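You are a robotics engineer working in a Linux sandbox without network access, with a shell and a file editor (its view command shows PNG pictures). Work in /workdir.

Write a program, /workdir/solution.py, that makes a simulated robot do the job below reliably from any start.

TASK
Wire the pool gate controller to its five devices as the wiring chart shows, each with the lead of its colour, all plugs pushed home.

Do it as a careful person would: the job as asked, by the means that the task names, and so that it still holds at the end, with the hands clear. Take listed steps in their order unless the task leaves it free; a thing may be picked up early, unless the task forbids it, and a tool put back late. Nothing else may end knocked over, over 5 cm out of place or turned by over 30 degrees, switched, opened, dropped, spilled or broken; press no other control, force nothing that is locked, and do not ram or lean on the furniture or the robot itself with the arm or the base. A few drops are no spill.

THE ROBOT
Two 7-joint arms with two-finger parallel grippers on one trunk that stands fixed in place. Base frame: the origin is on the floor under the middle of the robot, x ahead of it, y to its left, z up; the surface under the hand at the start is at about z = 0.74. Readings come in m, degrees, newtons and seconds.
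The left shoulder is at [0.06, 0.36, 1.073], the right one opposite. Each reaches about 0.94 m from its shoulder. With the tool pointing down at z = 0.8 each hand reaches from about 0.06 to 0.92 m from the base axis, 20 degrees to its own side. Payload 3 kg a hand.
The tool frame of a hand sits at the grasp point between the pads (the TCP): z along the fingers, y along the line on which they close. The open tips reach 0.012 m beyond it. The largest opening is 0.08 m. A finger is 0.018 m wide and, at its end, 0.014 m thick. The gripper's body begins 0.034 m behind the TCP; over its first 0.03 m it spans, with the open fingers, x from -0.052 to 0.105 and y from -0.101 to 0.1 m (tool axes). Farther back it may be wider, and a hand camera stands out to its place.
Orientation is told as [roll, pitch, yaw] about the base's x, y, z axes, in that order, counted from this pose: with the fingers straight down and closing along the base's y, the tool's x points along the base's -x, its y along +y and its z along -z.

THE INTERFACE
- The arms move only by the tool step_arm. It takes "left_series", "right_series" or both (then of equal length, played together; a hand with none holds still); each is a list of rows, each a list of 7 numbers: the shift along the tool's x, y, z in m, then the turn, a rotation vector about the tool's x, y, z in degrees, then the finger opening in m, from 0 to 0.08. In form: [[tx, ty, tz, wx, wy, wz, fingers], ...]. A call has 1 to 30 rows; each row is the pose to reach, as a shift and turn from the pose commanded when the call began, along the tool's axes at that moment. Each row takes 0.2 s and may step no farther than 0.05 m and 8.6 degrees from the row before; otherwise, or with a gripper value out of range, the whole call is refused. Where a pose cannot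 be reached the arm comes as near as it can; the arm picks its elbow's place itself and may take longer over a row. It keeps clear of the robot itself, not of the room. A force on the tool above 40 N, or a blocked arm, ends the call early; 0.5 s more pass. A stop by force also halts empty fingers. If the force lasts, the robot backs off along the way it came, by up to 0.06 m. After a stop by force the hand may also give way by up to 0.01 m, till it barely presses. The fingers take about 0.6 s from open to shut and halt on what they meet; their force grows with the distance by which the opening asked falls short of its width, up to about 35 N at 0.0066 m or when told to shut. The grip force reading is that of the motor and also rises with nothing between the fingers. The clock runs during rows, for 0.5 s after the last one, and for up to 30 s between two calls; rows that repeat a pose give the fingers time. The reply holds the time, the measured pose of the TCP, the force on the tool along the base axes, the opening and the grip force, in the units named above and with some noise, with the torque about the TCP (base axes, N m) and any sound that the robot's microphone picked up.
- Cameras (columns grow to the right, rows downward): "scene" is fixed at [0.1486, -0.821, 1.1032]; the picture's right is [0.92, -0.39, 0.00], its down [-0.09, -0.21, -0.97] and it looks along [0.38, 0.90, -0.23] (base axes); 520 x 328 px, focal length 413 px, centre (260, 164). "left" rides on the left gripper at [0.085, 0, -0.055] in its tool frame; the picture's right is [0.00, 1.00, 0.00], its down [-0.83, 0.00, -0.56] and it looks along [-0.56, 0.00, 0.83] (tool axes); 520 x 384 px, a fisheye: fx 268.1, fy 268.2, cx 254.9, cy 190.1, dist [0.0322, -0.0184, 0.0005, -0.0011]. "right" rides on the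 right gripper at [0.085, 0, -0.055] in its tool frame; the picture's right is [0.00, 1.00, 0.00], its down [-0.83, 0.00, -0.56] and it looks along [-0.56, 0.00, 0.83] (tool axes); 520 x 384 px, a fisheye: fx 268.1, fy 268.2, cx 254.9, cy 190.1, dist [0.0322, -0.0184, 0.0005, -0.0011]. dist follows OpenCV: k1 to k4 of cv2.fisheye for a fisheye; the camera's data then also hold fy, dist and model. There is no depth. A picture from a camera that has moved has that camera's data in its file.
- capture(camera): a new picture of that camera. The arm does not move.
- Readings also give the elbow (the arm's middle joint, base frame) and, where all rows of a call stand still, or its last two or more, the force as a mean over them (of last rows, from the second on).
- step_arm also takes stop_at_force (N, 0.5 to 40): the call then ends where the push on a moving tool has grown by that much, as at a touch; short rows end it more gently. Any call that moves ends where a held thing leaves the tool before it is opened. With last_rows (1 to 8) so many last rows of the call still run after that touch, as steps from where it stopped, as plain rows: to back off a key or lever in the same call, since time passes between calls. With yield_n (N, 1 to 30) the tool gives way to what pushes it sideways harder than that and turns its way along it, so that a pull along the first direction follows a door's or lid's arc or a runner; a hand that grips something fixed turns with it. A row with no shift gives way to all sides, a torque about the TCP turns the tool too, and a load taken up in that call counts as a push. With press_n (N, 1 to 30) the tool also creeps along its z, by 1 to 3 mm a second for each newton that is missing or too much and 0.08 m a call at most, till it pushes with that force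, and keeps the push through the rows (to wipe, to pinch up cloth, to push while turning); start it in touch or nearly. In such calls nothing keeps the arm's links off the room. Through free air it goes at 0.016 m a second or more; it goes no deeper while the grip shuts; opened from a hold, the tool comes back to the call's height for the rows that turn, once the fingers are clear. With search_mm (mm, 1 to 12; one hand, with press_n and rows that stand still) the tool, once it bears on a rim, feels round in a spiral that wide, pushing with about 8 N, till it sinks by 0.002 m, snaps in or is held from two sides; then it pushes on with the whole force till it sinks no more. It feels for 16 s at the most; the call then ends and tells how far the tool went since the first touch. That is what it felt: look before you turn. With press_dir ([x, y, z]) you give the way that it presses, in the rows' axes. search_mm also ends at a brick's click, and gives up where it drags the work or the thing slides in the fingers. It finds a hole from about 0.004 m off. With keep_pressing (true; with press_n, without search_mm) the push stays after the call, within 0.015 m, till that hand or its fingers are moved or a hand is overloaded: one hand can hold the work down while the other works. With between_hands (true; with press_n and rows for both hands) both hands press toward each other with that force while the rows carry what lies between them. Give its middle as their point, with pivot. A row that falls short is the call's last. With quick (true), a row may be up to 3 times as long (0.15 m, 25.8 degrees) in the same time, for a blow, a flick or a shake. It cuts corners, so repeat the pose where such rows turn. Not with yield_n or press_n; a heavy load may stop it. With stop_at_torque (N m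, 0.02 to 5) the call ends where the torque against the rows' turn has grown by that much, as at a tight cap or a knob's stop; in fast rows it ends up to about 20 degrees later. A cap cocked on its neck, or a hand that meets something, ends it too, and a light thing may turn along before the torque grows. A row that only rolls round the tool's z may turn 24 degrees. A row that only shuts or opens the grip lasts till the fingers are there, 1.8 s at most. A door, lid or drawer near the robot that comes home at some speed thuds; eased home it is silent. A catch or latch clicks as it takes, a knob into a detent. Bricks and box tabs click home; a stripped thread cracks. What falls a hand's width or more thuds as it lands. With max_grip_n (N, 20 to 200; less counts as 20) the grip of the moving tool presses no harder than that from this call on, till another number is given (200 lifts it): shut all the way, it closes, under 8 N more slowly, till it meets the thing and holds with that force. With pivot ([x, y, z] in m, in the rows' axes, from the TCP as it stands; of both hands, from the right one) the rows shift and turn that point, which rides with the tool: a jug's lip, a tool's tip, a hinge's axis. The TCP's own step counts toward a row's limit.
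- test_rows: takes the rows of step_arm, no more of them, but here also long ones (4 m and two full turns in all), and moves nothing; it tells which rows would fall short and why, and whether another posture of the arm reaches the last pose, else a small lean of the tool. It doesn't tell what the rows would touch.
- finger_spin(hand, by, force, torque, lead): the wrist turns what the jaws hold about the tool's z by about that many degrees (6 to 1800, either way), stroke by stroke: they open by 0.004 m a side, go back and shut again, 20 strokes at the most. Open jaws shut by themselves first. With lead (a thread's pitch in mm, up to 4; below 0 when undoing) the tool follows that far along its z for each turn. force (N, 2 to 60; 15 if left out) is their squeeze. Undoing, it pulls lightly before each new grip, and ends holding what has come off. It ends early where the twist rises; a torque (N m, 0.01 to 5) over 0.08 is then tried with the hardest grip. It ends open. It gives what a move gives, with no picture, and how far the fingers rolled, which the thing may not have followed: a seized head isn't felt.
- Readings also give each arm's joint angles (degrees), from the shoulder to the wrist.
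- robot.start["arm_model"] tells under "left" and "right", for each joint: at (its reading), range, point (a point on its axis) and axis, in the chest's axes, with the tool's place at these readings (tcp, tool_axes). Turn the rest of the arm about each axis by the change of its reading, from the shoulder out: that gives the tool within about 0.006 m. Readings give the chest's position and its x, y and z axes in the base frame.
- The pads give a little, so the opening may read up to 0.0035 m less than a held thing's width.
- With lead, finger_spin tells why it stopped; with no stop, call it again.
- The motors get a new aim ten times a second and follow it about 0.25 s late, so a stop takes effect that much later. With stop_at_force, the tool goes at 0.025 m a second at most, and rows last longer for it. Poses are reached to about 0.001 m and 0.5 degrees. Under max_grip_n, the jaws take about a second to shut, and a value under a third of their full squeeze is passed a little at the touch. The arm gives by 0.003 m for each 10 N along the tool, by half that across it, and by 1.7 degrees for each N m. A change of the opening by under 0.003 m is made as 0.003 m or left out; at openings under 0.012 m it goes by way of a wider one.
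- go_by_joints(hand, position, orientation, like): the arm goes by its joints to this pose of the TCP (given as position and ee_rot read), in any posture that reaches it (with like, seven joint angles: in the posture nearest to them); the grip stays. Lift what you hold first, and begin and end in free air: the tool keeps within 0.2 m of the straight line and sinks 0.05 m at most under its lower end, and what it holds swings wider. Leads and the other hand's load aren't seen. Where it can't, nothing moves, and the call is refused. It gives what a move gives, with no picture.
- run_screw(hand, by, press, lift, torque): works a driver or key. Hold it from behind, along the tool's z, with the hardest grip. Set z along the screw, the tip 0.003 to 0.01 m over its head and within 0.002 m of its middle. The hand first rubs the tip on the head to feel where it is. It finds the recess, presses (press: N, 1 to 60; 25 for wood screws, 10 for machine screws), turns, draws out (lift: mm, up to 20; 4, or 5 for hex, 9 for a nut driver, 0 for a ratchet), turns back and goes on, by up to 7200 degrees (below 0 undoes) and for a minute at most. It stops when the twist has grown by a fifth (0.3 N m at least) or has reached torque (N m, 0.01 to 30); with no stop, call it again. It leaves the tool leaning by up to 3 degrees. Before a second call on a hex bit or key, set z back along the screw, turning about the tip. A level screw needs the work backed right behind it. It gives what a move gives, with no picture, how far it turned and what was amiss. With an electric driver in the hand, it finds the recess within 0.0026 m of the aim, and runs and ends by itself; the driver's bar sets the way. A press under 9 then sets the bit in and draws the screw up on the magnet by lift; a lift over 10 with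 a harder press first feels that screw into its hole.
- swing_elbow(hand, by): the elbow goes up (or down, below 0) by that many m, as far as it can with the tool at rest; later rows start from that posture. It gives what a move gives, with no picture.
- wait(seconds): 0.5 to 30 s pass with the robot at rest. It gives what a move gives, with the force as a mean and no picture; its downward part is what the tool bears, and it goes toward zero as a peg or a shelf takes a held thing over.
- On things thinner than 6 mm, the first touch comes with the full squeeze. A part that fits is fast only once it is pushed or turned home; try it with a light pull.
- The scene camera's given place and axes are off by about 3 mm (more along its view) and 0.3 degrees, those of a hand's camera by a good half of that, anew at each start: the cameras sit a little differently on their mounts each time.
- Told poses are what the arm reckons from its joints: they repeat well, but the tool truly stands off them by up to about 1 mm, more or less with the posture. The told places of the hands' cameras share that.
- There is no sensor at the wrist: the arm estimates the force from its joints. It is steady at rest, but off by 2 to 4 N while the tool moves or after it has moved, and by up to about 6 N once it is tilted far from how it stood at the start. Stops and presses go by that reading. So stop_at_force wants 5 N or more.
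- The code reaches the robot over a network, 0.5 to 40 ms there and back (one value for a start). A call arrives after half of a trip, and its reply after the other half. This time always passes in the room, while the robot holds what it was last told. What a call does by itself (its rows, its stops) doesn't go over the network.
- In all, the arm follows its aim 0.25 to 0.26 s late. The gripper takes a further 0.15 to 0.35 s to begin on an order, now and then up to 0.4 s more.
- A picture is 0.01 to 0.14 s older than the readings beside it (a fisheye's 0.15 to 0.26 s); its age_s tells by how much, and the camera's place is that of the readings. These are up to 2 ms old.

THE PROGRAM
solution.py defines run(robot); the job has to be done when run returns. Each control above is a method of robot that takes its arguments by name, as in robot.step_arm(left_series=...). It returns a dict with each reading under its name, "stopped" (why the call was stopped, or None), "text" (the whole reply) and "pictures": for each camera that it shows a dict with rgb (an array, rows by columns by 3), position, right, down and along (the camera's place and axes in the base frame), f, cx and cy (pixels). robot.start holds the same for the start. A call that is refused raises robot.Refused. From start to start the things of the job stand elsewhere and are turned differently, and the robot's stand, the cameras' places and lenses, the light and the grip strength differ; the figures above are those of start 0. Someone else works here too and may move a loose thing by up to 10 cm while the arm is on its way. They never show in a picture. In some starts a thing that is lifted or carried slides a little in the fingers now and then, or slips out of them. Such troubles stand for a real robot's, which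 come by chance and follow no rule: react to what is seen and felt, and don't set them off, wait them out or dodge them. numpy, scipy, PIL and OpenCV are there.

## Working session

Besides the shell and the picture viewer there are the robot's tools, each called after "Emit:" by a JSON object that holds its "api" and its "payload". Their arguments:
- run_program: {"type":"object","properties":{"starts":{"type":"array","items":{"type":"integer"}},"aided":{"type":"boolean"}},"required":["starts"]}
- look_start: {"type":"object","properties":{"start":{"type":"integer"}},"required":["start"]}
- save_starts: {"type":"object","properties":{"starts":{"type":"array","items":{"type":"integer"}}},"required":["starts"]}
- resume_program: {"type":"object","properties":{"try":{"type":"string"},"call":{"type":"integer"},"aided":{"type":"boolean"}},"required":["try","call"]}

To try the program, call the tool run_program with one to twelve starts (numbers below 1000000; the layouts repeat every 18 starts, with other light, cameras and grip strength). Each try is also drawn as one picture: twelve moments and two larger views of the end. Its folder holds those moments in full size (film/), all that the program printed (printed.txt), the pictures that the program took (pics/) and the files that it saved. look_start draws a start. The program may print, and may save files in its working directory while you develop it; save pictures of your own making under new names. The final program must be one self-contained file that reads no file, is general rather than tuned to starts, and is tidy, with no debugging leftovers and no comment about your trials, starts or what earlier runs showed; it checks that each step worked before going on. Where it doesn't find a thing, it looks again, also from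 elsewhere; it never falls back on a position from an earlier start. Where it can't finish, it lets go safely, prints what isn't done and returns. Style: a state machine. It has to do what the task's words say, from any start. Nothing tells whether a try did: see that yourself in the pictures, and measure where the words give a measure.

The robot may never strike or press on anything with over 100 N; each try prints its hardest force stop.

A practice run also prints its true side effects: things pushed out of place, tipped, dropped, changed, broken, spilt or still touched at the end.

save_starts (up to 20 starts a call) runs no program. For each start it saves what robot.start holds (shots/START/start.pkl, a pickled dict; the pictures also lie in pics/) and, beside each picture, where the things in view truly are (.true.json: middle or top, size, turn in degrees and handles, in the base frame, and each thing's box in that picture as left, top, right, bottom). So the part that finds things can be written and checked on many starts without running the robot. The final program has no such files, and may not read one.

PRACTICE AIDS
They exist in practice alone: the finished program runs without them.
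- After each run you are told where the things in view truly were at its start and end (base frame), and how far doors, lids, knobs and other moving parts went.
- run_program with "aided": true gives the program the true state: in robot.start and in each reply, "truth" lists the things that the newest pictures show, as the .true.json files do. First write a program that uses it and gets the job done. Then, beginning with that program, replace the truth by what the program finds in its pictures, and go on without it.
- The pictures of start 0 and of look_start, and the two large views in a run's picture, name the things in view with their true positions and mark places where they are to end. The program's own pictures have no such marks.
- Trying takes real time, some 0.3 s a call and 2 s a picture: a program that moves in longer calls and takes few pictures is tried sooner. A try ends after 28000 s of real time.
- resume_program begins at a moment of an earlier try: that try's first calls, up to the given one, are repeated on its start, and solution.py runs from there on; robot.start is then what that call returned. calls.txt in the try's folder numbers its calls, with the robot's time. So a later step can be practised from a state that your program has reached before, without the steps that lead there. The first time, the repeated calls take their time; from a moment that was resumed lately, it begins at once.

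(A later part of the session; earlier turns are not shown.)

```bash
cd /workdir; cat runs/025_start23/story.txt | head -8; awk '$1>=5 && $1<=24' runs/025_start23/log.txt | cut -c1-170; python st.py 020_start21 | cut -c1-150 | tail -22; python st.py 020_start29 | cut -c1-150 | tail -28
```

```text
5   aim [ 1.8  0.4 -1. ] turn_over
22   aim [ 0.1  0.6 -0.3] push
24   push [ 0.1 -0.1  0.8] S
29     gap card reader 0.3
29   release survey 10
32     gap power supply 0.4
35     gap card reader 0.2
38     gap EXIT -0.1
5 capture left 0.8s
6 t=1177 step left [0.4133, 0.1107, 0.9206] [-0.1, 34.9, 119.7] F [0.8, 0.9, -0.6] w 0.0143 [-56, 20, 72, 144, -129, -8, -99]  ['stops so far: 1, the hardest at 40 N'] 6.
7 t=1178 go_b right [0.4786, -0.1539, 0.926] [34.9, 39.6, -9.8] F [1.2, 0.1, -5.0] w 0.0602 [-69, 64, 81, 134, -18, 54, 51]  ['stops so far: 1, the hardest at 40 N'] 1.7s
8 t=1180 go_b right [0.4816, -0.0077, 0.9108] [-117.7, 89.8, -177.6] F [2.5, -1.9, -6.4] w 0.0602 [-48, 84, 71, 121, 12, 51, 65]  ['stops so far: 1, the hardest at 40 N']
9 t=1181 step right [0.4811, -0.008, 0.9111] [-117.1, 89.9, -177.0] F [2.1, -0.8, -6.1] w 0.0342 [-49, 84, 71, 121, 12, 51, 65]  ['stops so far: 1, the hardest at 40 N'] 
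10 t=1183 step right [0.4313, 0.0778, 0.9117] [-118.3, 89.9, -178.2] F [2.2, -1.2, -7.4] w 0.0342 [-38, 84, 72, 124, 18, 39, 61]  ['stops so far: 1, the hardest at 40 N']
11 t=1184 step right [0.431, 0.078, 0.9115] [-105.4, 89.7, -165.2] F [0.2, -1.4, -6.3] w 0.007 [-38, 84, 72, 124, 18, 39, 61]  ['stops so far: 1, the hardest at 40 N'] 1.
12 t=1186 step left [0.4134, 0.111, 0.9204] [0.2, 35.1, 120.0] F [-0.4, -2.0, 0.2] w 0.0364 [-57, 21, 73, 144, -129, -8, -99]  ['stops so far: 1, the hardest at 40 N'] 1.
13 t=1189 step right [0.4315, 0.0783, 0.9109] [90.1, 0.0, 29.9] F [1.3, -0.2, -6.8] w 0.007 [-38, 85, 72, 124, 18, 38, -29]  ['stops so far: 1, the hardest at 40 N'] 4.5s
14 t=1190 step left [0.4136, 0.1111, 0.9204] [0.2, 35.1, 120.1] F [-0.3, -0.1, 1.0] w 0.0143 [-57, 21, 73, 145, -129, -8, -99]  ['stops so far: 1, the hardest at 40 N'] 1
15 t=1192 step right [0.4315, 0.0782, 0.9109] [90.1, 0.1, 30.0] F [1.3, -0.5, -6.5] w 0.0342 [-38, 85, 72, 124, 18, 38, -29]  ['stops so far: 1, the hardest at 40 N'] 1.1
16 t=1193 step right [0.4814, -0.0084, 0.9114] [90.1, 0.0, 29.9] F [1.4, -0.6, -5.7] w 0.0342 [-48, 81, 70, 121, 16, 51, -28]  ['stops so far: 1, the hardest at 40 N'] 1.
17 t=1195 go_b right [0.4783, -0.1543, 0.9262] [50.6, 8.9, 27.4] F [0.7, 1.1, -3.9] w 0.0342 [-68, 60, 80, 133, -14, 56, 3]  ['stops so far: 1, the hardest at 40 N'] 1.4s
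18 t=1196 go_b right [0.4769, -0.2992, 0.9415] [0.1, 10.2, 0.0] F [-0.7, 0.4, -0.8] w 0.0342 [-88, 41, 97, 141, -42, 65, 40]  ['stops so far: 1, the hardest at 40 N'] 1.6
19 t=1200 step left [0.4882, 0.266, 0.8347] [0.0, 34.7, 179.8] F [0.7, -2.9, 0.6] w 0.0143 [-66, 30, 67, 150, -131, 29, -63]  ['stops so far: 1, the hardest at 40 N'] 4.1
20 t=1201 step left [0.5491, 0.2659, 0.7984] [-0.1, 34.7, 179.8] F [-0.9, -1.4, 1.1] w 0.0143 [-55, 42, 57, 139, -132, 33, -69]  ['stops so far: 1, the hardest at 40 N'] 
22 capture left 0.8s
23 t=1204 step left [0.5651, 0.2649, 0.7998] [0.3, 35.2, -179.6] F [-2.0, -3.4, -0.4] w 0.0143 [-54, 43, 56, 136, -131, 33, -70]  ['stops so far: 1, the hardest at 40 N']
24 t=1208 step left [0.5815, 0.2648, 0.8] [-0.2, 33.8, -179.7] F [-2.3, -0.8, -0.6] w 0.0143 [-51, 44, 54, 133, -126, 31, -74] stopped in row 5 (left hand): it sank and b
207#7 IN l green>EXIT at[-237, 132] y98 g6 c0.4 |213 ! finger
225#8 move l green>EXIT at[-241, 133] y80 hy72 o32 c0.2 |234 laid [-201. 152.] 80
247#9 IN l green>EXIT at[-198, 159] y77 c0.0 |260 S g-0.0 =2
277#10 move r orange>gate at[-115, -190] y-68 g6 c0.4 |286 laid [-184. -192.] -100
300#11 move l yellow>net at[-129, 46] y-41 g6 c0.4 |311 laid [-201. 28.] -80
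325#12 move l orange>STRIKE at[-67, 328] y60 reach131 hy38 c2.9 |334 drew [-215. 155.]
348#13 IN r yellow>net at[-248, -16] y-55 g6 c0.4 w19 |359 laid [-219. 7.] -60
373#14 IN r yellow>net at[-206, -1] y-44 c0.0 |387 S g0.6 =3
407#15 IN l blue>card at[-177, 114] y-27 g6 c0.4 |421 [7.8 -2.9 -0.7] roll
436#16 move l orange>STRIKE at[-41, 161] y-47 reach47 hy-35 o14 c1.7 |446 laid [-161. 250.] 40
460#17 IN l yellow>NETWORK at[-123, 106] y69 g6 c0.4 |473 S g0.4 =4
490#18 IN l blue>card at[-100, 213] y32 c0.0 |503 S g0.4 =5
521#19 move r blue>READER at[-137, -291] y-90 g6 c0.4 |530 laid [-214. -192.] -100
544#20 IN r blue>READER at[-185, -234] y-88 g6 c0.4 |557 |P[-4.5 -0.2 1.6] |560 ease 1 S g0.8 =6
576#21 IN l red>psu at[-162, 225] y106 hy98 o32 c0.2 |587 stretched |590 S g0.4 =7
608#22 move r orange>gate at[-138, -127] y-100 l15 g6 c0.6 |617 laid [-131. -135.] -40
631#23 move r orange>gate at[-122, -152] y-68 reach-4 hy112 l15 o22 c1.0 |640 laid [-138. -203.] 120
654#24 IN r orange>gate at[-137, -199] y-69 o22 c0.1 |665 stretched |668 [0.9 -0.4 -4.2] S g0.4 =8
687#25 move l red>POWER at[-88, -111] y-71 reach191 hy-73 o14 c1.8 |697 drew [-195. 186.]
711#26 move l red>POWER at[-123, 14] y-65 reach83 hy-13 c0.8 |721 laid [-210. 38.] -80
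736#27 IN l orange>STRIKE at[-233, 15] y146 g6 c0.4 |750 |P[-4. -0.2 2. ] |758 ease 6 aim |761 |P[-3.8 1.1 0.2] |768 ease 5 g5.0 =8 g4.8 R |785 ease 1
801#28 IN r red>POWER at[-178, -12] y-65 g6 c0.4 |815 S g0.1 =10 g0.5 g0.6 g0.1 g-0.1 g1.3 |842 inspect reseat 9 g1.4 R |853 ease 5 g-0.0 =10 g0.4 g0.
187#6 IN r green>exit at[-156, -399] y-88 c0.0 |200 S g-0.0 =1
221#7 move r red>POWER at[-129, -371] y-83 c0.0 |230 laid [-144. -313.] -60
247#8 move r red>POWER at[-151, -358] y-93 c0.0 |256 laid [-144. -313.] -60
273#9 move r red>POWER at[-150, -353] y-101 c0.0 |282 laid [-144. -313.] -60
299#10 move r red>POWER at[-149, -351] y-100 c0.0 |308 laid [-144. -313.] -60
325#11 move r red>POWER at[-149, -350] y-100 c0.0 |334 laid [-144. -313.] -60
351#12 move r red>POWER at[-150, -350] y-99 c0.0 |360 laid [-144. -313.] -60
377#13 move r red>POWER at[-149, -351] y-98 c0.0 |386 laid [-144. -313.] -60
403#14 move r red>POWER at[-149, -351] y-100 c0.0 |412 laid [-144. -313.] -60
429#15 IN r yellow>net at[-194, -272] y-88 c0.0 |442 S g0.3 =2
464#16 move r red>POWER at[-149, -350] y-99 c0.0 |473 laid [-159. -333.] -60
490#17 IN l blue>card at[-110, 460] y81 c0.0 |503 S g0.4 =3
521#18 IN l yellow>NETWORK at[-175, 107] y85 g6 c0.4 |534 |P[-3.5 0. 1.1] |537 ease 1 S g0.5 =4
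552#19 move l blue>READER at[-155, -102] y-134 g6 c0.4 w20 |564 laid [-186. -84.] -100
577#20 move l blue>READER at[-184, -90] y-139 g6 c0.4 |588 laid [-184. -92.] -100
601#21 IN l green>EXIT at[-159, 163] y101 g6 c0.4 |614 S g0.4 =5
631#22 IN r blue>READER at[-185, -112] y-130 g6 c0.4 |645 |P[-5.3 -1.6 8.3] |652 ease 5 gNone =5
679#23 move r red>POWER at[-162, -374] y-93 c0.0 |688 laid [-159. -333.] -60
705#24 IN r blue>READER at[-53, -152] y-25 c0.0 w20 |714 laid [-131. -135.] -40
730#25 IN r orange>gate at[-170, -180] y-95 g6 c0.4 |743 S g-0.1 =6
765#26 move l orange>STRIKE at[-139, 207] y86 g6 c0.4 |774 laid [-131. 115.] 40
787#27 IN l orange>STRIKE at[-122, 132] y49 hy41 o32 c0.2 |800 S g-0.6 =7
825#28 IN l red>psu at[-223, 139] y126 c0.0 |836 stretched |839 S g0.6 =8
857#29 IN r blue>READER at[-136, -188] y-55 g6 c0.4 w20 |866 laid [-139. -172.] -100
881#30 IN l red>POWER at[-94, -37] y-52 hy-44 g6 o32 c0.6 |895 |P[-1.9 0.5 3.5] |898 ease 1 S g0.7 =9
913#31 IN r blue>READER at[-135, -192] y-57 g6 c0.4 w20 |922 laid [-139. -172.] -100
937#32 move r blue>READER at[-137, -192] y-62 g6 c0.4 |941 ! take is not where it was
954#33 IN r blue>READER at[-137, -191] y-61 hy-77 g6 o35 c0.8 |967 [5.6 0.1 -0.9] |P[-3.5 -0.1 0.8] |970 ease 1 S g0.2 =10 g0.7 g0.5 g0.5 g0.6 g0.6 g1
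```

```bash
cd /workdir; for r in runs/020_start*; do grep -E "^[0-9]+ +push" $r/story.txt | grep -v " S$" | while read n rest; do echo "${r#runs/020_start} $n $rest :: $(grep -E "^$n t=" $r/log.txt | grep -oE "hand\): [^;]*|first touch: \[[^]]*\]" | head -2 | tr '\n' ' ' | sed 's/hand): it sank and bears again, or is held from two sides/SANK/') $(grep -A1 -E "^$n +push" $r/story.txt | tail -1 | cut -d' ' -f4-)"; done; done | sed 's/  */ /g'; cat runs/020_start*/log.txt | grep "first touch" | grep -oE "hand\): [^;]*" | sort | uniq -c
```

```text
18 479 push [-5.9 -1.8 2.2] :: SANK first touch: [0.0065, -0.0015, 0.0022] ease 2 S release
18 909 push [-4.1 -1.7 -0.3] :: first touch: [0.0034, 0.0005, -0.0016] ease 1 S release
18 946 push [-3.8 -0.8 2.6] :: first touch: [0.0015, 0.0007, 0.002] ease 5 release
19 258 push [-2.7 -0.9 3.5] :: first touch: [0.0044, -0.0012, 0.0038] ease 2 S release
19 569 push [-2. 1.4 2. ] :: first touch: [0.0043, 0.0013, 0.0017] ease 2 S release
21 559 push [-4.5 -0.2 1.6] :: SANK first touch: [0.0052, 0.0004, 0.001] ease 1 S release
21 752 push [-4. -0.2 2. ] :: SANK first touch: [0.0017, 0.0002, 0.0007] ease 6 aim
21 763 push [-3.8 1.1 0.2] :: SANK first touch: [0.0017, 0.0013, 0.0005] ease 5 release
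22 376 push [-13.2 -0.3 5.7] :: first touch: [0.0008, -0.0006, 0.0062] ease 6 aim
22 387 push [-13.9 5.9 2.1] :: first touch: [0.0017, 0.0052, 0.0027] ease 6 withdraw
23 233 push [-4.1 -1. 1.4] :: SANK first touch: [0.0059, -0.0003, 0.001] ease 1 S release
23 415 push [0.4 4.1 1.9] :: first touch: [0.0057, 0.0034, 0.0014] ease 2 S release
23 672 push [ 0.4 -2. -7.3] :: first touch: [0.0024, -0.0015, -0.0071] ease 5 release
23 741 push [-2.9 -0.4 0.9] :: SANK first touch: [0.0048, 0.0007, 0.001] ease 1 S release
29 536 push [-3.5 0. 1.1] :: SANK first touch: [0.0068, 0.0005, 0.0012] ease 1 S release
29 647 push [-5.3 -1.6 8.3] :: SANK first touch: [0.0042, -0.0021, 0.008] ease 5 release
29 897 push [-1.9 0.5 3.5] :: SANK first touch: [0.0053, 0.001, 0.003] ease 1 S release
29 969 push [-3.5 -0.1 0.8] :: SANK first touch: [0.0055, 0.0007, 0.0007] ease 1 S release
    110 hand): it sank and bears again, or is held from two sides
```

```bash
cd /workdir; ls; wc -l src/*.py; cat mk.sh
```

```text
aims.py
cal.pkl
crop.py
dev.py
dev2.py
e0.py
e1.py
e2.py
e3.py
ed.py
exp1.py
geo.py
kin.py
lastpic.py
ld.py
lib0.py
mk.sh
mont.py
ov.py
pics
pp.pkl
rs.py
runs
shots
solution.py
src
src_017
st.py
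start0
sv.py
t1.py
t10.py
t11.py
t12.py
t2.py
t3.py
t4.py
t5.py
t6.py
t7.py
t8.py
t9.py
v
w1.py
w2.py
w3.py
w4.py
w5.py
w6.py
x1.py
x2.py
x2.sh
x2b.py
xr.py
  228 src/a_base.py
  161 src/b_panel.py
  130 src/c_arm.py
  265 src/d_sight.py
  256 src/e_plan.py
  511 src/f_job.py
 1551 total
cat src/[a-f]_*.py dev.py "$@" > solution.py
```

```bash
cd /workdir; cat src/a_base.py src/b_panel.py
```

```text
"""Wire the pool gate controller to its five devices.

Lengths are in metres, angles in degrees.  The panel frame has its origin on
the table under the controller's middle socket, x into the panel, y to the
left and z up.
"""
import collections
import functools
import itertools

import cv2
import numpy as np
from scipy import ndimage
from scipy.optimize import least_squares
from scipy.spatial.transform import Rotation

HANDS = ("left", "right")
SIDE = {"left": 1.0, "right": -1.0}
UP = np.array([0.0, 0.0, 1.0])
TOOL_DOWN = np.diag([-1.0, 1.0, -1.0])
TABLE_Z = 0.74


# ---------------------------------------------------------------- geometry

def turn(axis, angle):
    return Rotation.from_euler(axis, angle, degrees=True).as_matrix()


def turn_by(vector):
    return Rotation.from_rotvec(vector, degrees=True).as_matrix()


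def turn_between(start, end):
    """Rotation vector, in the outer frame, that takes one orientation to another."""
    return Rotation.from_matrix(end @ start.T).as_rotvec(degrees=True)


def heading(yaw):
    return np.array([np.cos(np.radians(yaw)), np.sin(np.radians(yaw)), 0.0])


def wrap(angle):
    return (angle + 180.0) % 360.0 - 180.0


def camera_behind(lean, yaw):
    """Fingers lean towards `yaw`; the camera trails and looks ahead."""
    return turn("z", yaw) @ turn("y", -lean) @ TOOL_DOWN


@functools.lru_cache(maxsize=None)
def camera_ahead(lean, yaw):
    """Fingers lean towards `yaw`; the camera leads and looks down."""
    return camera_behind(lean, yaw) @ turn("z", 180)


class Frame:
    """An upright frame, given by its place and turn in the base frame."""

    def __init__(self, x=0.0, y=0.0, z=0.0, yaw=0.0):
        self.origin, self.yaw, self.axes = np.array([x, y, z], float), yaw, turn("z", yaw)

    def to_base(self, points):
        return np.asarray(points, float) @ self.axes.T + self.origin

    def from_base(self, points):
        return (np.asarray(points, float) - self.origin) @ self.axes


def grid_of(x, y, z):
    """Points of a plane, in rows and columns; one of the three coordinates is a single number."""
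    return np.stack(np.meshgrid(x, y, z, indexing="ij"), -1).squeeze()


def ray_box(origin, rays, low, high):
    """Distance at which each ray enters an axis-aligned box, inf if it misses."""
    inverse = 1.0 / np.where(np.abs(rays) < 1e-9, 1e-9, rays)
    a, b = (np.asarray(low) - origin) * inverse, (np.asarray(high) - origin) * inverse
    enter, leave = np.minimum(a, b).max(-1), np.maximum(a, b).min(-1)
    return np.where((enter <= leave) & (leave > 0), enter, np.inf)


def box_distance(points, low, high):
    """Signed distance of points from an axis-aligned box."""
    excess = np.maximum(np.asarray(low) - points, points - np.asarray(high))
    return np.linalg.norm(np.maximum(excess, 0), axis=-1) + np.minimum(excess.max(-1), 0)


# ----------------------------------------------------------------- cameras

LENS_AT = np.array([0.085, 0.0, -0.055])
LENS_TILT = 34.2
LENS_AXES = np.array([[0.0, 1.0, 0.0],
                      [-np.cos(np.radians(LENS_TILT)), 0.0, -np.sin(np.radians(LENS_TILT))],
                      [-np.sin(np.radians(LENS_TILT)), 0.0, np.cos(np.radians(LENS_TILT))]])


class View:
    """One picture of a hand's fisheye camera.

    `mount` is the camera's error on its mount: a shift and a rotation vector
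    in the camera's own axes.  Places are given in `frame`.
    """

    _pixel_rays = {}
    _free_pixels = {}

    def __init__(self, picture, hand, opening, mount, frame):
        self.rgb = np.asarray(picture["rgb"])
        self.hand, self.opening = hand, opening
        self.told_place = np.array(picture["position"], float)
        u, _, vt = np.linalg.svd(np.array([picture[k] for k in ("right", "down", "along")], float))
        self.told_axes = u @ vt
        self.focal = np.array([picture["f"], picture.get("fy", picture["f"])])
        self.centre = np.array([picture["cx"], picture["cy"]])
        self.dist = np.array(picture["dist"], float)
        self.settle(mount, frame)

    def settle(self, mount, frame):
        self.place = frame.from_base(self.told_place + mount[:3] @ self.told_axes)
        self.axes = turn_by(mount[3:]).T @ self.told_axes @ frame.axes

    def _stretch(self, angle):
        k, a = self.dist, angle * angle
        return 1 + a * (k[0] + a * (k[1] + a * (k[2] + a * k[3])))

    def project(self, points):
        q = (np.asarray(points, float) - self.place) @ self.axes.T
        radius = np.maximum(np.hypot(q[..., 0], q[..., 1]), 1e-9)
        angle = np.minimum(np.arctan2(radius, q[..., 2]), 1.5)
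        return q[..., :2] * (angle * self._stretch(angle) / radius)[..., None] * self.focal + self.centre

    def _lens_rays(self, pixels):
        m = (np.asarray(pixels, float) - self.centre) / self.focal
        seen = np.maximum(np.linalg.norm(m, axis=-1), 1e-9)
        angle = seen
        for _ in range(5):
            angle = seen / self._stretch(angle)
        return np.concatenate([m * (np.sin(angle) / seen)[..., None], np.cos(angle)[..., None]], -1)

    def _all_lens_rays(self):
        if self.hand not in View._pixel_rays:
            rows, columns = self.rgb.shape[:2]
            grid = np.dstack(np.meshgrid(np.arange(columns), np.arange(rows)))
            View._pixel_rays[self.hand] = self._lens_rays(grid).astype(np.float32)
        return View._pixel_rays[self.hand]

    def rays(self, pixels=None):
        return (self._all_lens_rays() if pixels is None else self._lens_rays(pixels)) @ self.axes

    def on_level(self, pixels, z):
        rays = self.rays(pixels)
        return self.place + rays * ((z - self.place[2]) / np.minimum(rays[..., 2], -1e-3))[..., None]

    def free(self):
        """Pixels that show the room, not the hand or the rim of the lens."""
        key = self.hand, round(self.opening * 500)
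        if key not in View._free_pixels:
            lens = self._all_lens_rays()
            rays, half = lens @ LENS_AXES, self.opening / 2
            hidden = lens[..., 2] < np.cos(np.radians(59))
            for low, high in (([-0.02, -0.11, -0.12], [0.02, 0.11, -0.032]),
                              ([-0.011, half - 0.003, -0.012], [0.011, half + 0.017, 0.014]),
                              ([-0.013, half + 0.001, -0.04], [0.013, half + 0.029, -0.008])):
                for mirror in ([1, 1, 1], [1, -1, 1]):
                    hidden |= np.isfinite(ray_box(LENS_AT, rays * mirror, low, high))
            View._free_pixels[key] = ~hidden
        return View._free_pixels[key]

    def sample(self, image, points):
        """Values of an image of this view at the places of 3D points (a 2D grid of them)."""
        at = self.project(points).astype(np.float32)
        return cv2.remap(np.asarray(image, np.float32), at[..., 0], at[..., 1], cv2.INTER_LINEAR)

    def grey(self):
        return self.rgb.astype(np.float32).mean(2)


# -------------------------------------------------------------------- arms

# All work is done in one family of postures, with the elbow out to the side.
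ELBOW_OUT = np.array([-55.0, 52.0, 62.0, 130.0, -90.0, 55.0, -45.0])
WORK_LOW = np.array([-150.0, 15.0, -20.0, 25.0, -156.0, 12.0, -195.0])
WORK_HIGH = np.array([60.0, 92.0, 150.0, 167.0, 30.0, 160.0, 108.0])


class Chain:
    """Kinematics of one arm."""

    def __init__(self, start, hand, frame):
        model, chest = start["arm_model"][hand], np.array(start["chest position"])
        self.zero, self.limits = np.array(model["at"]), np.array(model["range"])
        self.points, self.tcp = frame.from_base(chest + model["point"]), frame.from_base(chest + model["tcp"])
        self.tool = (model["tool_axes"] @ frame.axes).T
        axes = model["axis"] @ frame.axes
        self.axes = axes / np.linalg.norm(axes, axis=1, keepdims=True)

    def forward(self, joints):
        """Tool place and orientation, and each joint's point and axis."""
        turns = turn_by(self.axes * (joints - self.zero)[:, None])
        rotation, shift, points, axes = np.eye(3), np.zeros(3), [], []
        for point, axis, own in zip(self.points, self.axes, turns):
            points.append(rotation @ point + shift)
            axes.append(rotation @ axis)
            shift = shift + rotation @ (point - own @ point)
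            rotation = rotation @ own
        return rotation @ self.tcp + shift, rotation @ self.tool, np.array(points), np.array(axes)

    def solve(self, place, orientation, joints, low, high, like=None):
        """Joint angles within the limits for a pose, or None.  They are drawn towards `like`."""
        joints = np.clip(joints, low, high)
        for step in range(60):
            at, facing, points, axes = self.forward(joints)
            miss = np.r_[place - at, 0.3 * np.radians(turn_between(facing, orientation))]
            settling = like is None or step > 20
            if settling and np.linalg.norm(miss) < 3e-4:
                return joints
            jacobian, moving = np.vstack([np.cross(axes, at - points).T, 0.3 * axes.T]), np.ones(7)
            for _ in range(2):
                used = jacobian * moving
                inverse = used.T @ np.linalg.inv(used @ used.T + 1e-4 * np.eye(6))
                change = np.degrees(inverse @ miss)
                if not settling:
                    change += 0.3 * (np.diag(moving) - inverse @ used) @ (like - joints)
                moving *= ~((joints <= low) & (change < 0) | (joints >= high) & (change > 0))
            joints = np.clip(joints + change * min(1.0, 15.0 / max(np.abs(change).max(), 1e-9)), low, high)
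        return None


# ------------------------------------------------------------------- panel

SOCKET_HEIGHT = 0.050
BOARD = (np.array([0.060, -0.41, 0.0]), np.array([0.085, 0.41, 0.47]))

# Housings from left to right: middle, width, height, grey value of the face.
HOUSINGS = {"power supply": (0.335, 0.105, 0.090, 75),
            "card reader": (0.215, 0.070, 0.120, 35),
            "controller": (0.000, 0.250, 0.140, 135),
            "exit button": (-0.210, 0.070, 0.116, 130),
            "gate strike": (-0.295, 0.045, 0.130, 135),
            "network box": (-0.375, 0.070, 0.084, 190)}
PORTS = {"EXIT": 0.090, "POWER": 0.045, "NETWORK": 0.0, "STRIKE": -0.045, "READER": -0.090}

# The wiring chart: lead colour, controller port, device, kind of plug.
CHART = {"green": ("EXIT", "exit button", "jack"),
         "red": ("POWER", "power supply", "barrel"),
         "yellow": ("NETWORK", "network box", "flat"),
         "orange": ("STRIKE", "gate strike", "barrel"),
         "blue": ("READER", "card reader", "flat")}

# Width, height and length of each kind of plug's metal tip.
TIPS = {"jack": (0.0035, 0.0035, 0.014), "barrel": (0.0055, 0.0055, 0.010), "flat": (0.0117, 0.008, 0.013)}


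# Every socket by name: its place along the panel and the lead that belongs in it.
SOCKETS = {}
for _colour, (_port, _device, _) in CHART.items():
    SOCKETS[_device] = HOUSINGS[_device][0], _colour
    SOCKETS[_port] = PORTS[_port], _colour


def socket_place(name):
    return np.array([0.0, SOCKETS[name][0], SOCKET_HEIGHT])


def fixed_boxes(seated=()):
    """Low and high corners of the board, the housings and what stands out from them."""
    boxes = [BOARD] + [([0.0, y - width / 2, 0.0], [0.06, y + width / 2, height])
                       for y, width, height, _ in HOUSINGS.values()]
    for name, half, bottom, top, depth in (("exit button", 0.018, 0.07, 0.106, 0.014),
                                           ("gate strike", 0.014, 0.074, 0.114, 0.008)):
        boxes.append(([-depth, HOUSINGS[name][0] - half, bottom], [0.0, HOUSINGS[name][0] + half, top]))
    return boxes + [(socket_place(name) - [0.048, 0.008, 0.008], socket_place(name) + [0.0, 0.008, 0.008])
                    for name in seated]


def draw_panel(y, z):
    """Grey sketch of the panel's front at the given places, and where it is defined."""
    y, z = np.meshgrid(y, z)
    sketch = np.where(z < 0.02, 95.0, 65.0)

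    def paint(middle, width, bottom, top, grey):
        sketch[(np.abs(y - middle) <= width / 2) & (z >= bottom) & (z <= top)] = grey

    for name, (middle, width, height, grey) in HOUSINGS.items():
        paint(middle, width, 0.0, height, grey)
        if name != "controller":
            paint(middle, min(0.054, width - 0.006), 0.006, 0.031, max(140, grey))
    paint(0.0, 0.170, 0.108, 0.128, 55)
    paint(0.0, 0.222, 0.069, 0.083, 150)
    paint(0.0, 0.185, 0.011, 0.023, 100)
    paint(HOUSINGS["exit button"][0], 0.030, 0.073, 0.103, 70)
    paint(HOUSINGS["gate strike"][0], 0.028, 0.074, 0.114, 65)
    sketch[z < 0] = 130
    return sketch.astype(np.float32)


def find_panel(views):
    """Sweep a sketch of the panel over the room; return the best place and its correlation."""
    def sweep(xs, ys, yaws, pitch):
        z = np.arange(0.128, -0.012, -pitch)
        own = np.arange(-0.42, 0.39, pitch)
        wide = ys[0] + own[0] + pitch * np.arange(len(own) + round((ys[1] - ys[0]) / pitch))
        sketch = cv2.GaussianBlur(draw_panel(own, z), (0, 0), 1.0)
        ones, best = np.ones_like(sketch), (-1.0, None)
        images = [np.dstack([cv2.GaussianBlur(v.grey(), (0, 0), 250 * pitch), v.free()]) for v in views]
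        for x, yaw in itertools.product(xs, yaws):
            grid, total = Frame(x, 0.0, TABLE_Z, yaw).to_base(grid_of(0.0, wide, z).swapaxes(0, 1)), 0.0
            for view, image in zip(views, images):
                grey, seen = np.moveaxis(view.sample(image, grid), -1, 0)
                seen = (seen > 0.99).astype(np.float32)
                n, g, gg, s, ss, gs = (cv2.matchTemplate(a, b, cv2.TM_CCORR)[0].astype(float) for a, b in (
                    (seen, ones), (seen * grey, ones), (seen * grey ** 2, ones),
                    (seen, sketch), (seen, sketch ** 2), (seen * grey, sketch)))
                n = np.maximum(n, 1)
                spread = np.sqrt(np.maximum(gg - g * g / n, 4 * n) * np.maximum(ss - s * s / n, 4 * n))
                total = total + (gs - g * s / n) / spread * np.minimum(1, n / (0.5 * sketch.size))
            k = int(np.argmax(total))
            if total[k] / len(views) > best[0]:
                best = total[k] / len(views), (x, ys[0] + k * pitch, yaw)
        return best

    _, (x, y, yaw) = sweep(np.arange(0.48, 0.95, 0.015), (-0.3, 0.35), np.arange(-12, 13, 3), 0.008)
    score, (x, y, yaw) = sweep(x + np.arange(-4, 5) * 0.004, (y - 0.024, y + 0.024),
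                               yaw + np.arange(-4, 5) * 0.6, 0.003)
    return Frame(*Frame(x, 0.0, TABLE_Z, yaw).to_base([0.0, y, 0.0]), yaw), score


def peak(scores):
    """Column, row and height of the highest inner peak, to a fraction of a cell."""
    row, column = np.unravel_index(np.argmax(scores[1:-1, 1:-1]), np.subtract(scores.shape, 2))
    near = scores[row:row + 3, column:column + 3]
    offsets = [np.clip((a - c) / min(2 * (a - 2 * b + c), -1e-9), -1, 1) for a, b, c in (near[1], near[:, 1])]
    return column + 1 + offsets[0], row + 1 + offsets[1], near[1, 1]


def sight_socket(view, name, reach):
    """Pixel at which a view shows an empty socket, or None."""
    pitch, (_, middle, level) = 0.0005, socket_place(name)
    kind = CHART[SOCKETS[name][1]][2]
    half = 32 if name == "card reader" else 21 if kind == "flat" else 15
    y, z = np.abs(np.meshgrid(*[pitch * np.arange(-half, half + 1)] * 2))
    width, height, _ = np.add(TIPS[kind], 0.001) / 2
    if name == "card reader":
        shape = np.abs(np.maximum(y, z) - 0.0118) < 0.0016
    else:
        shape = (y > width) | (z > height) if kind == "flat" else np.hypot(y, z) > width
    steps = pitch * np.arange(-half - round(reach / pitch), half + round(reach / pitch) + 1)
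    grid = grid_of(0.0, middle + steps, level + steps).swapaxes(0, 1)
    sight = view.place - socket_place(name)
    if np.linalg.norm(sight) > min(0.4, -sight[0] / 0.42):
        return None
    grey, free = np.moveaxis(view.sample(np.dstack([view.grey(), view.free()]), grid), -1, 0)
    template = cv2.GaussianBlur(shape.astype(np.float32), (0, 0), 1.6)
    scores = cv2.matchTemplate(np.ascontiguousarray(grey), template, cv2.TM_CCOEFF_NORMED)
    column, row, score = peak(scores)
    if score < 0.7 or free[int(row):int(row) + 2 * half, int(column):int(column) + 2 * half].mean() < 0.9:
        return None
    return view.project([0.0, middle + steps[half] + pitch * column, level + steps[half] + pitch * row])


def calibrate(views, panel, level_spread):
    """Fit the panel's place and both cameras' mounts to the sockets seen in the views.

    Returns the panel, the mounts and the number of sightings that agree with them.
    """
    spread = np.array([0.002, 0.002, 0.003, 0.2, 0.2, 0.2] * 2)

    def unpack(values):
        frame, mounts = Frame(*values[:3] / 1000, values[3]), dict(zip(HANDS, (values[4:] * spread).reshape(2, 6)))
        for view in views:
            view.settle(mounts[view.hand], frame)
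        return frame, mounts

    def misses(values):
        unpack(values)
        return np.array([view.project(socket_place(name)) - pixel for view, name, pixel in sightings])

    values = first = np.r_[panel.origin * 1000, panel.yaw, np.zeros(12)]
    for reach in (0.012, 0.004):
        panel, mounts = unpack(values)
        sightings = [(view, name, sight_socket(view, name, reach)) for view in views for name in SOCKETS]
        sightings = [sighting for sighting in sightings if sighting[2] is not None]
        if len(sightings) < 8:
            return panel, mounts, 0
        values = least_squares(lambda v: np.r_[misses(v).ravel() / 0.5, v[4:], (v - first)[2] / 1000 / level_spread],
                               values, loss="soft_l1", f_scale=1.5).x
    return *unpack(values), int((np.linalg.norm(misses(values), axis=1) < 1.5).sum())
```

```bash
cd /workdir; cat src/c_arm.py
```

```text
class Trouble(Exception):
    """A move did not go as planned."""


class Arm:
    """Moves one hand and keeps track of the pose last commanded."""

    def __init__(self, robot, hand):
        self.robot, self.hand, self.side = robot, hand, SIDE[hand]
        self.reply, self.frame, self.heard = robot.start, Frame(), set()
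        self.opening = min(0.08, self.read("grip_width"))
        self.place, self.facing = self.measured()
        self.settle(np.zeros(6), self.frame)

    def settle(self, mount, frame):
        """Work in `frame` from now on, with this correction for the camera's mount."""
        self.place = frame.from_base(self.frame.to_base(self.place))
        self.facing = frame.axes.T @ self.frame.axes @ self.facing
        self.mount, self.frame, self.chain = mount, frame, Chain(self.robot.start, self.hand, frame)
        self._reachable = {}

    def read(self, name):
        return self.reply[f"{self.hand}_{name}"]

    def measured(self):
        return (self.frame.from_base(self.read("position")),
                self.frame.axes.T @ turn("xyz", self.read("ee_rot")) @ TOOL_DOWN)

    def posture(self, place, facing, onward=()):
        """Working joint angles for a pose, from which the arm can go on through more poses; else None."""
        for wrist in (0.0, 90.0, -90.0):
            joints = self.chain.solve(place, facing, ELBOW_OUT + np.eye(7)[6] * wrist, WORK_LOW, WORK_HIGH, ELBOW_OUT)
            if self.follow(onward, joints) is not None:
                return joints
        return None

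    def follow(self, poses, joints):
        """Joint angles after gliding from `joints` through some poses, or None if a joint runs out."""
        for place, facing in poses:
            joints = None if joints is None else self.chain.solve(place, facing, joints, WORK_LOW, WORK_HIGH)
        return joints

    def reaches(self, place, facing, onward=()):
        key = len(onward), *np.round(np.r_[place / 0.02, facing[:, 1:].ravel() / 0.12]).astype(int)
        if key not in self._reachable:
            self._reachable[key] = self.posture(place, facing, onward) is not None
        return self._reachable[key]

    def swing(self, place, facing, joints=None, splits=3):
        """Go to a pose in free air by the joints, keeping near the straight line."""
        joints = self.posture(place, facing) if joints is None else joints
        if joints is None:
            return self.glide((place, facing))
        now, line = np.array(self.read("joint angles")), place - self.place
        way = np.array([self.chain.forward(q)[0] for q in np.linspace(now, joints, 9)]) - self.place
        share = np.clip(way @ line / max(line @ line, 1e-9), 0, 1)
        if splits and np.linalg.norm(way - share[:, None] * line, axis=1).max() > 0.03:
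            middle, (low, high) = self.place + line / 2, self.chain.limits.T
            between = self.chain.forward((now + joints) / 2)[1]
            halfway = self.chain.solve(middle, between, (now + joints) / 2, low + 4, high - 4)
            if halfway is not None:
                return (self.swing(middle, between, halfway, splits - 1)
                        and self.swing(place, facing, joints, splits - 1))
        angles = Rotation.from_matrix(self.frame.axes @ facing @ TOOL_DOWN).as_euler("xyz", degrees=True)
        try:
            self.reply = self._call("go_by_joints", hand=self.hand, position=self.frame.to_base(place).tolist(),
                                    orientation=angles.tolist(), like=joints.tolist())
        except self.robot.Refused:
            return self.glide((place, facing))
        return self._arrived(place, facing)

    def glide(self, *poses, stride=0.04, twist=7.0, opening=None, hold=0, **options):
        """Go straight through (place, orientation) poses; tell whether the last was reached."""
        self.opening = self.opening if opening is None else opening
        path = [(self.place, self.facing)]
        for place, facing in poses:
            begin, first = path[-1]
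            shift, spin = place - begin, turn_between(first, facing)
            count = int(np.ceil(max(np.linalg.norm(shift) / stride, np.linalg.norm(spin) / twist, 1)))
            path += [(begin + shift * k / count, turn_by(spin * k / count) @ first) for k in range(1, count + 1)]
        path = path[1:] + path[-1:] * hold
        for part in (path[k:k + 30] for k in range(0, len(path), 30)):
            rows = [np.r_[(place - self.place) @ self.facing, turn_between(self.facing, facing) @ self.facing,
                          self.opening].tolist() for place, facing in part]
            self.reply = self._call("step_arm", **{f"{self.hand}_series": rows}, **options)
            if not self._arrived(*part[-1], pressed="press_n" in options):
                return False
        return True

    def shift(self, by, **options):
        return self.glide((self.place + by, self.facing), **options)

    def grip(self, opening):
        self.glide(opening=opening, hold=2)
        return self.read("grip_width")

    def press(self, direction, force, *poses, **options):
        self.glide(*poses, hold=5, press_n=force, press_dir=(direction @ self.facing).tolist(), **options)

    def look(self):
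        self.reply = self._call("wait", seconds=0.5)
        self.place, self.facing = self.measured()
        picture = self._call("capture", camera=self.hand)["pictures"][self.hand]
        return View(picture, self.hand, self.read("grip_width"), self.mount, self.frame)

    def _call(self, control, **arguments):
        reply = getattr(self.robot, control)(**arguments)
        for line in reply.get("text", "").splitlines():
            if line.startswith("heard"):
                self.heard |= {sound for sound in ("snap", "pop") if sound in line}
        return reply

    def _arrived(self, place, facing, pressed=False):
        at, now = self.measured()
        there = (not self.reply["stopped"] and np.linalg.norm(at - place) < 0.004
                 and np.linalg.norm(turn_between(now, facing)) < 3)
        self.place, self.facing = (place, facing) if there and not pressed else (at, now)
        return there


def camera_at(eye, facing):
    """Tool pose that puts the camera at `eye`."""
    return eye - facing @ LENS_AT, facing


def outlook(y, height=0.27):
    """Tool pose from which the camera sees the table from its edge to the panel."""
    return camera_at(np.array([-0.2, y, height]), camera_behind(-10, 0))
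```

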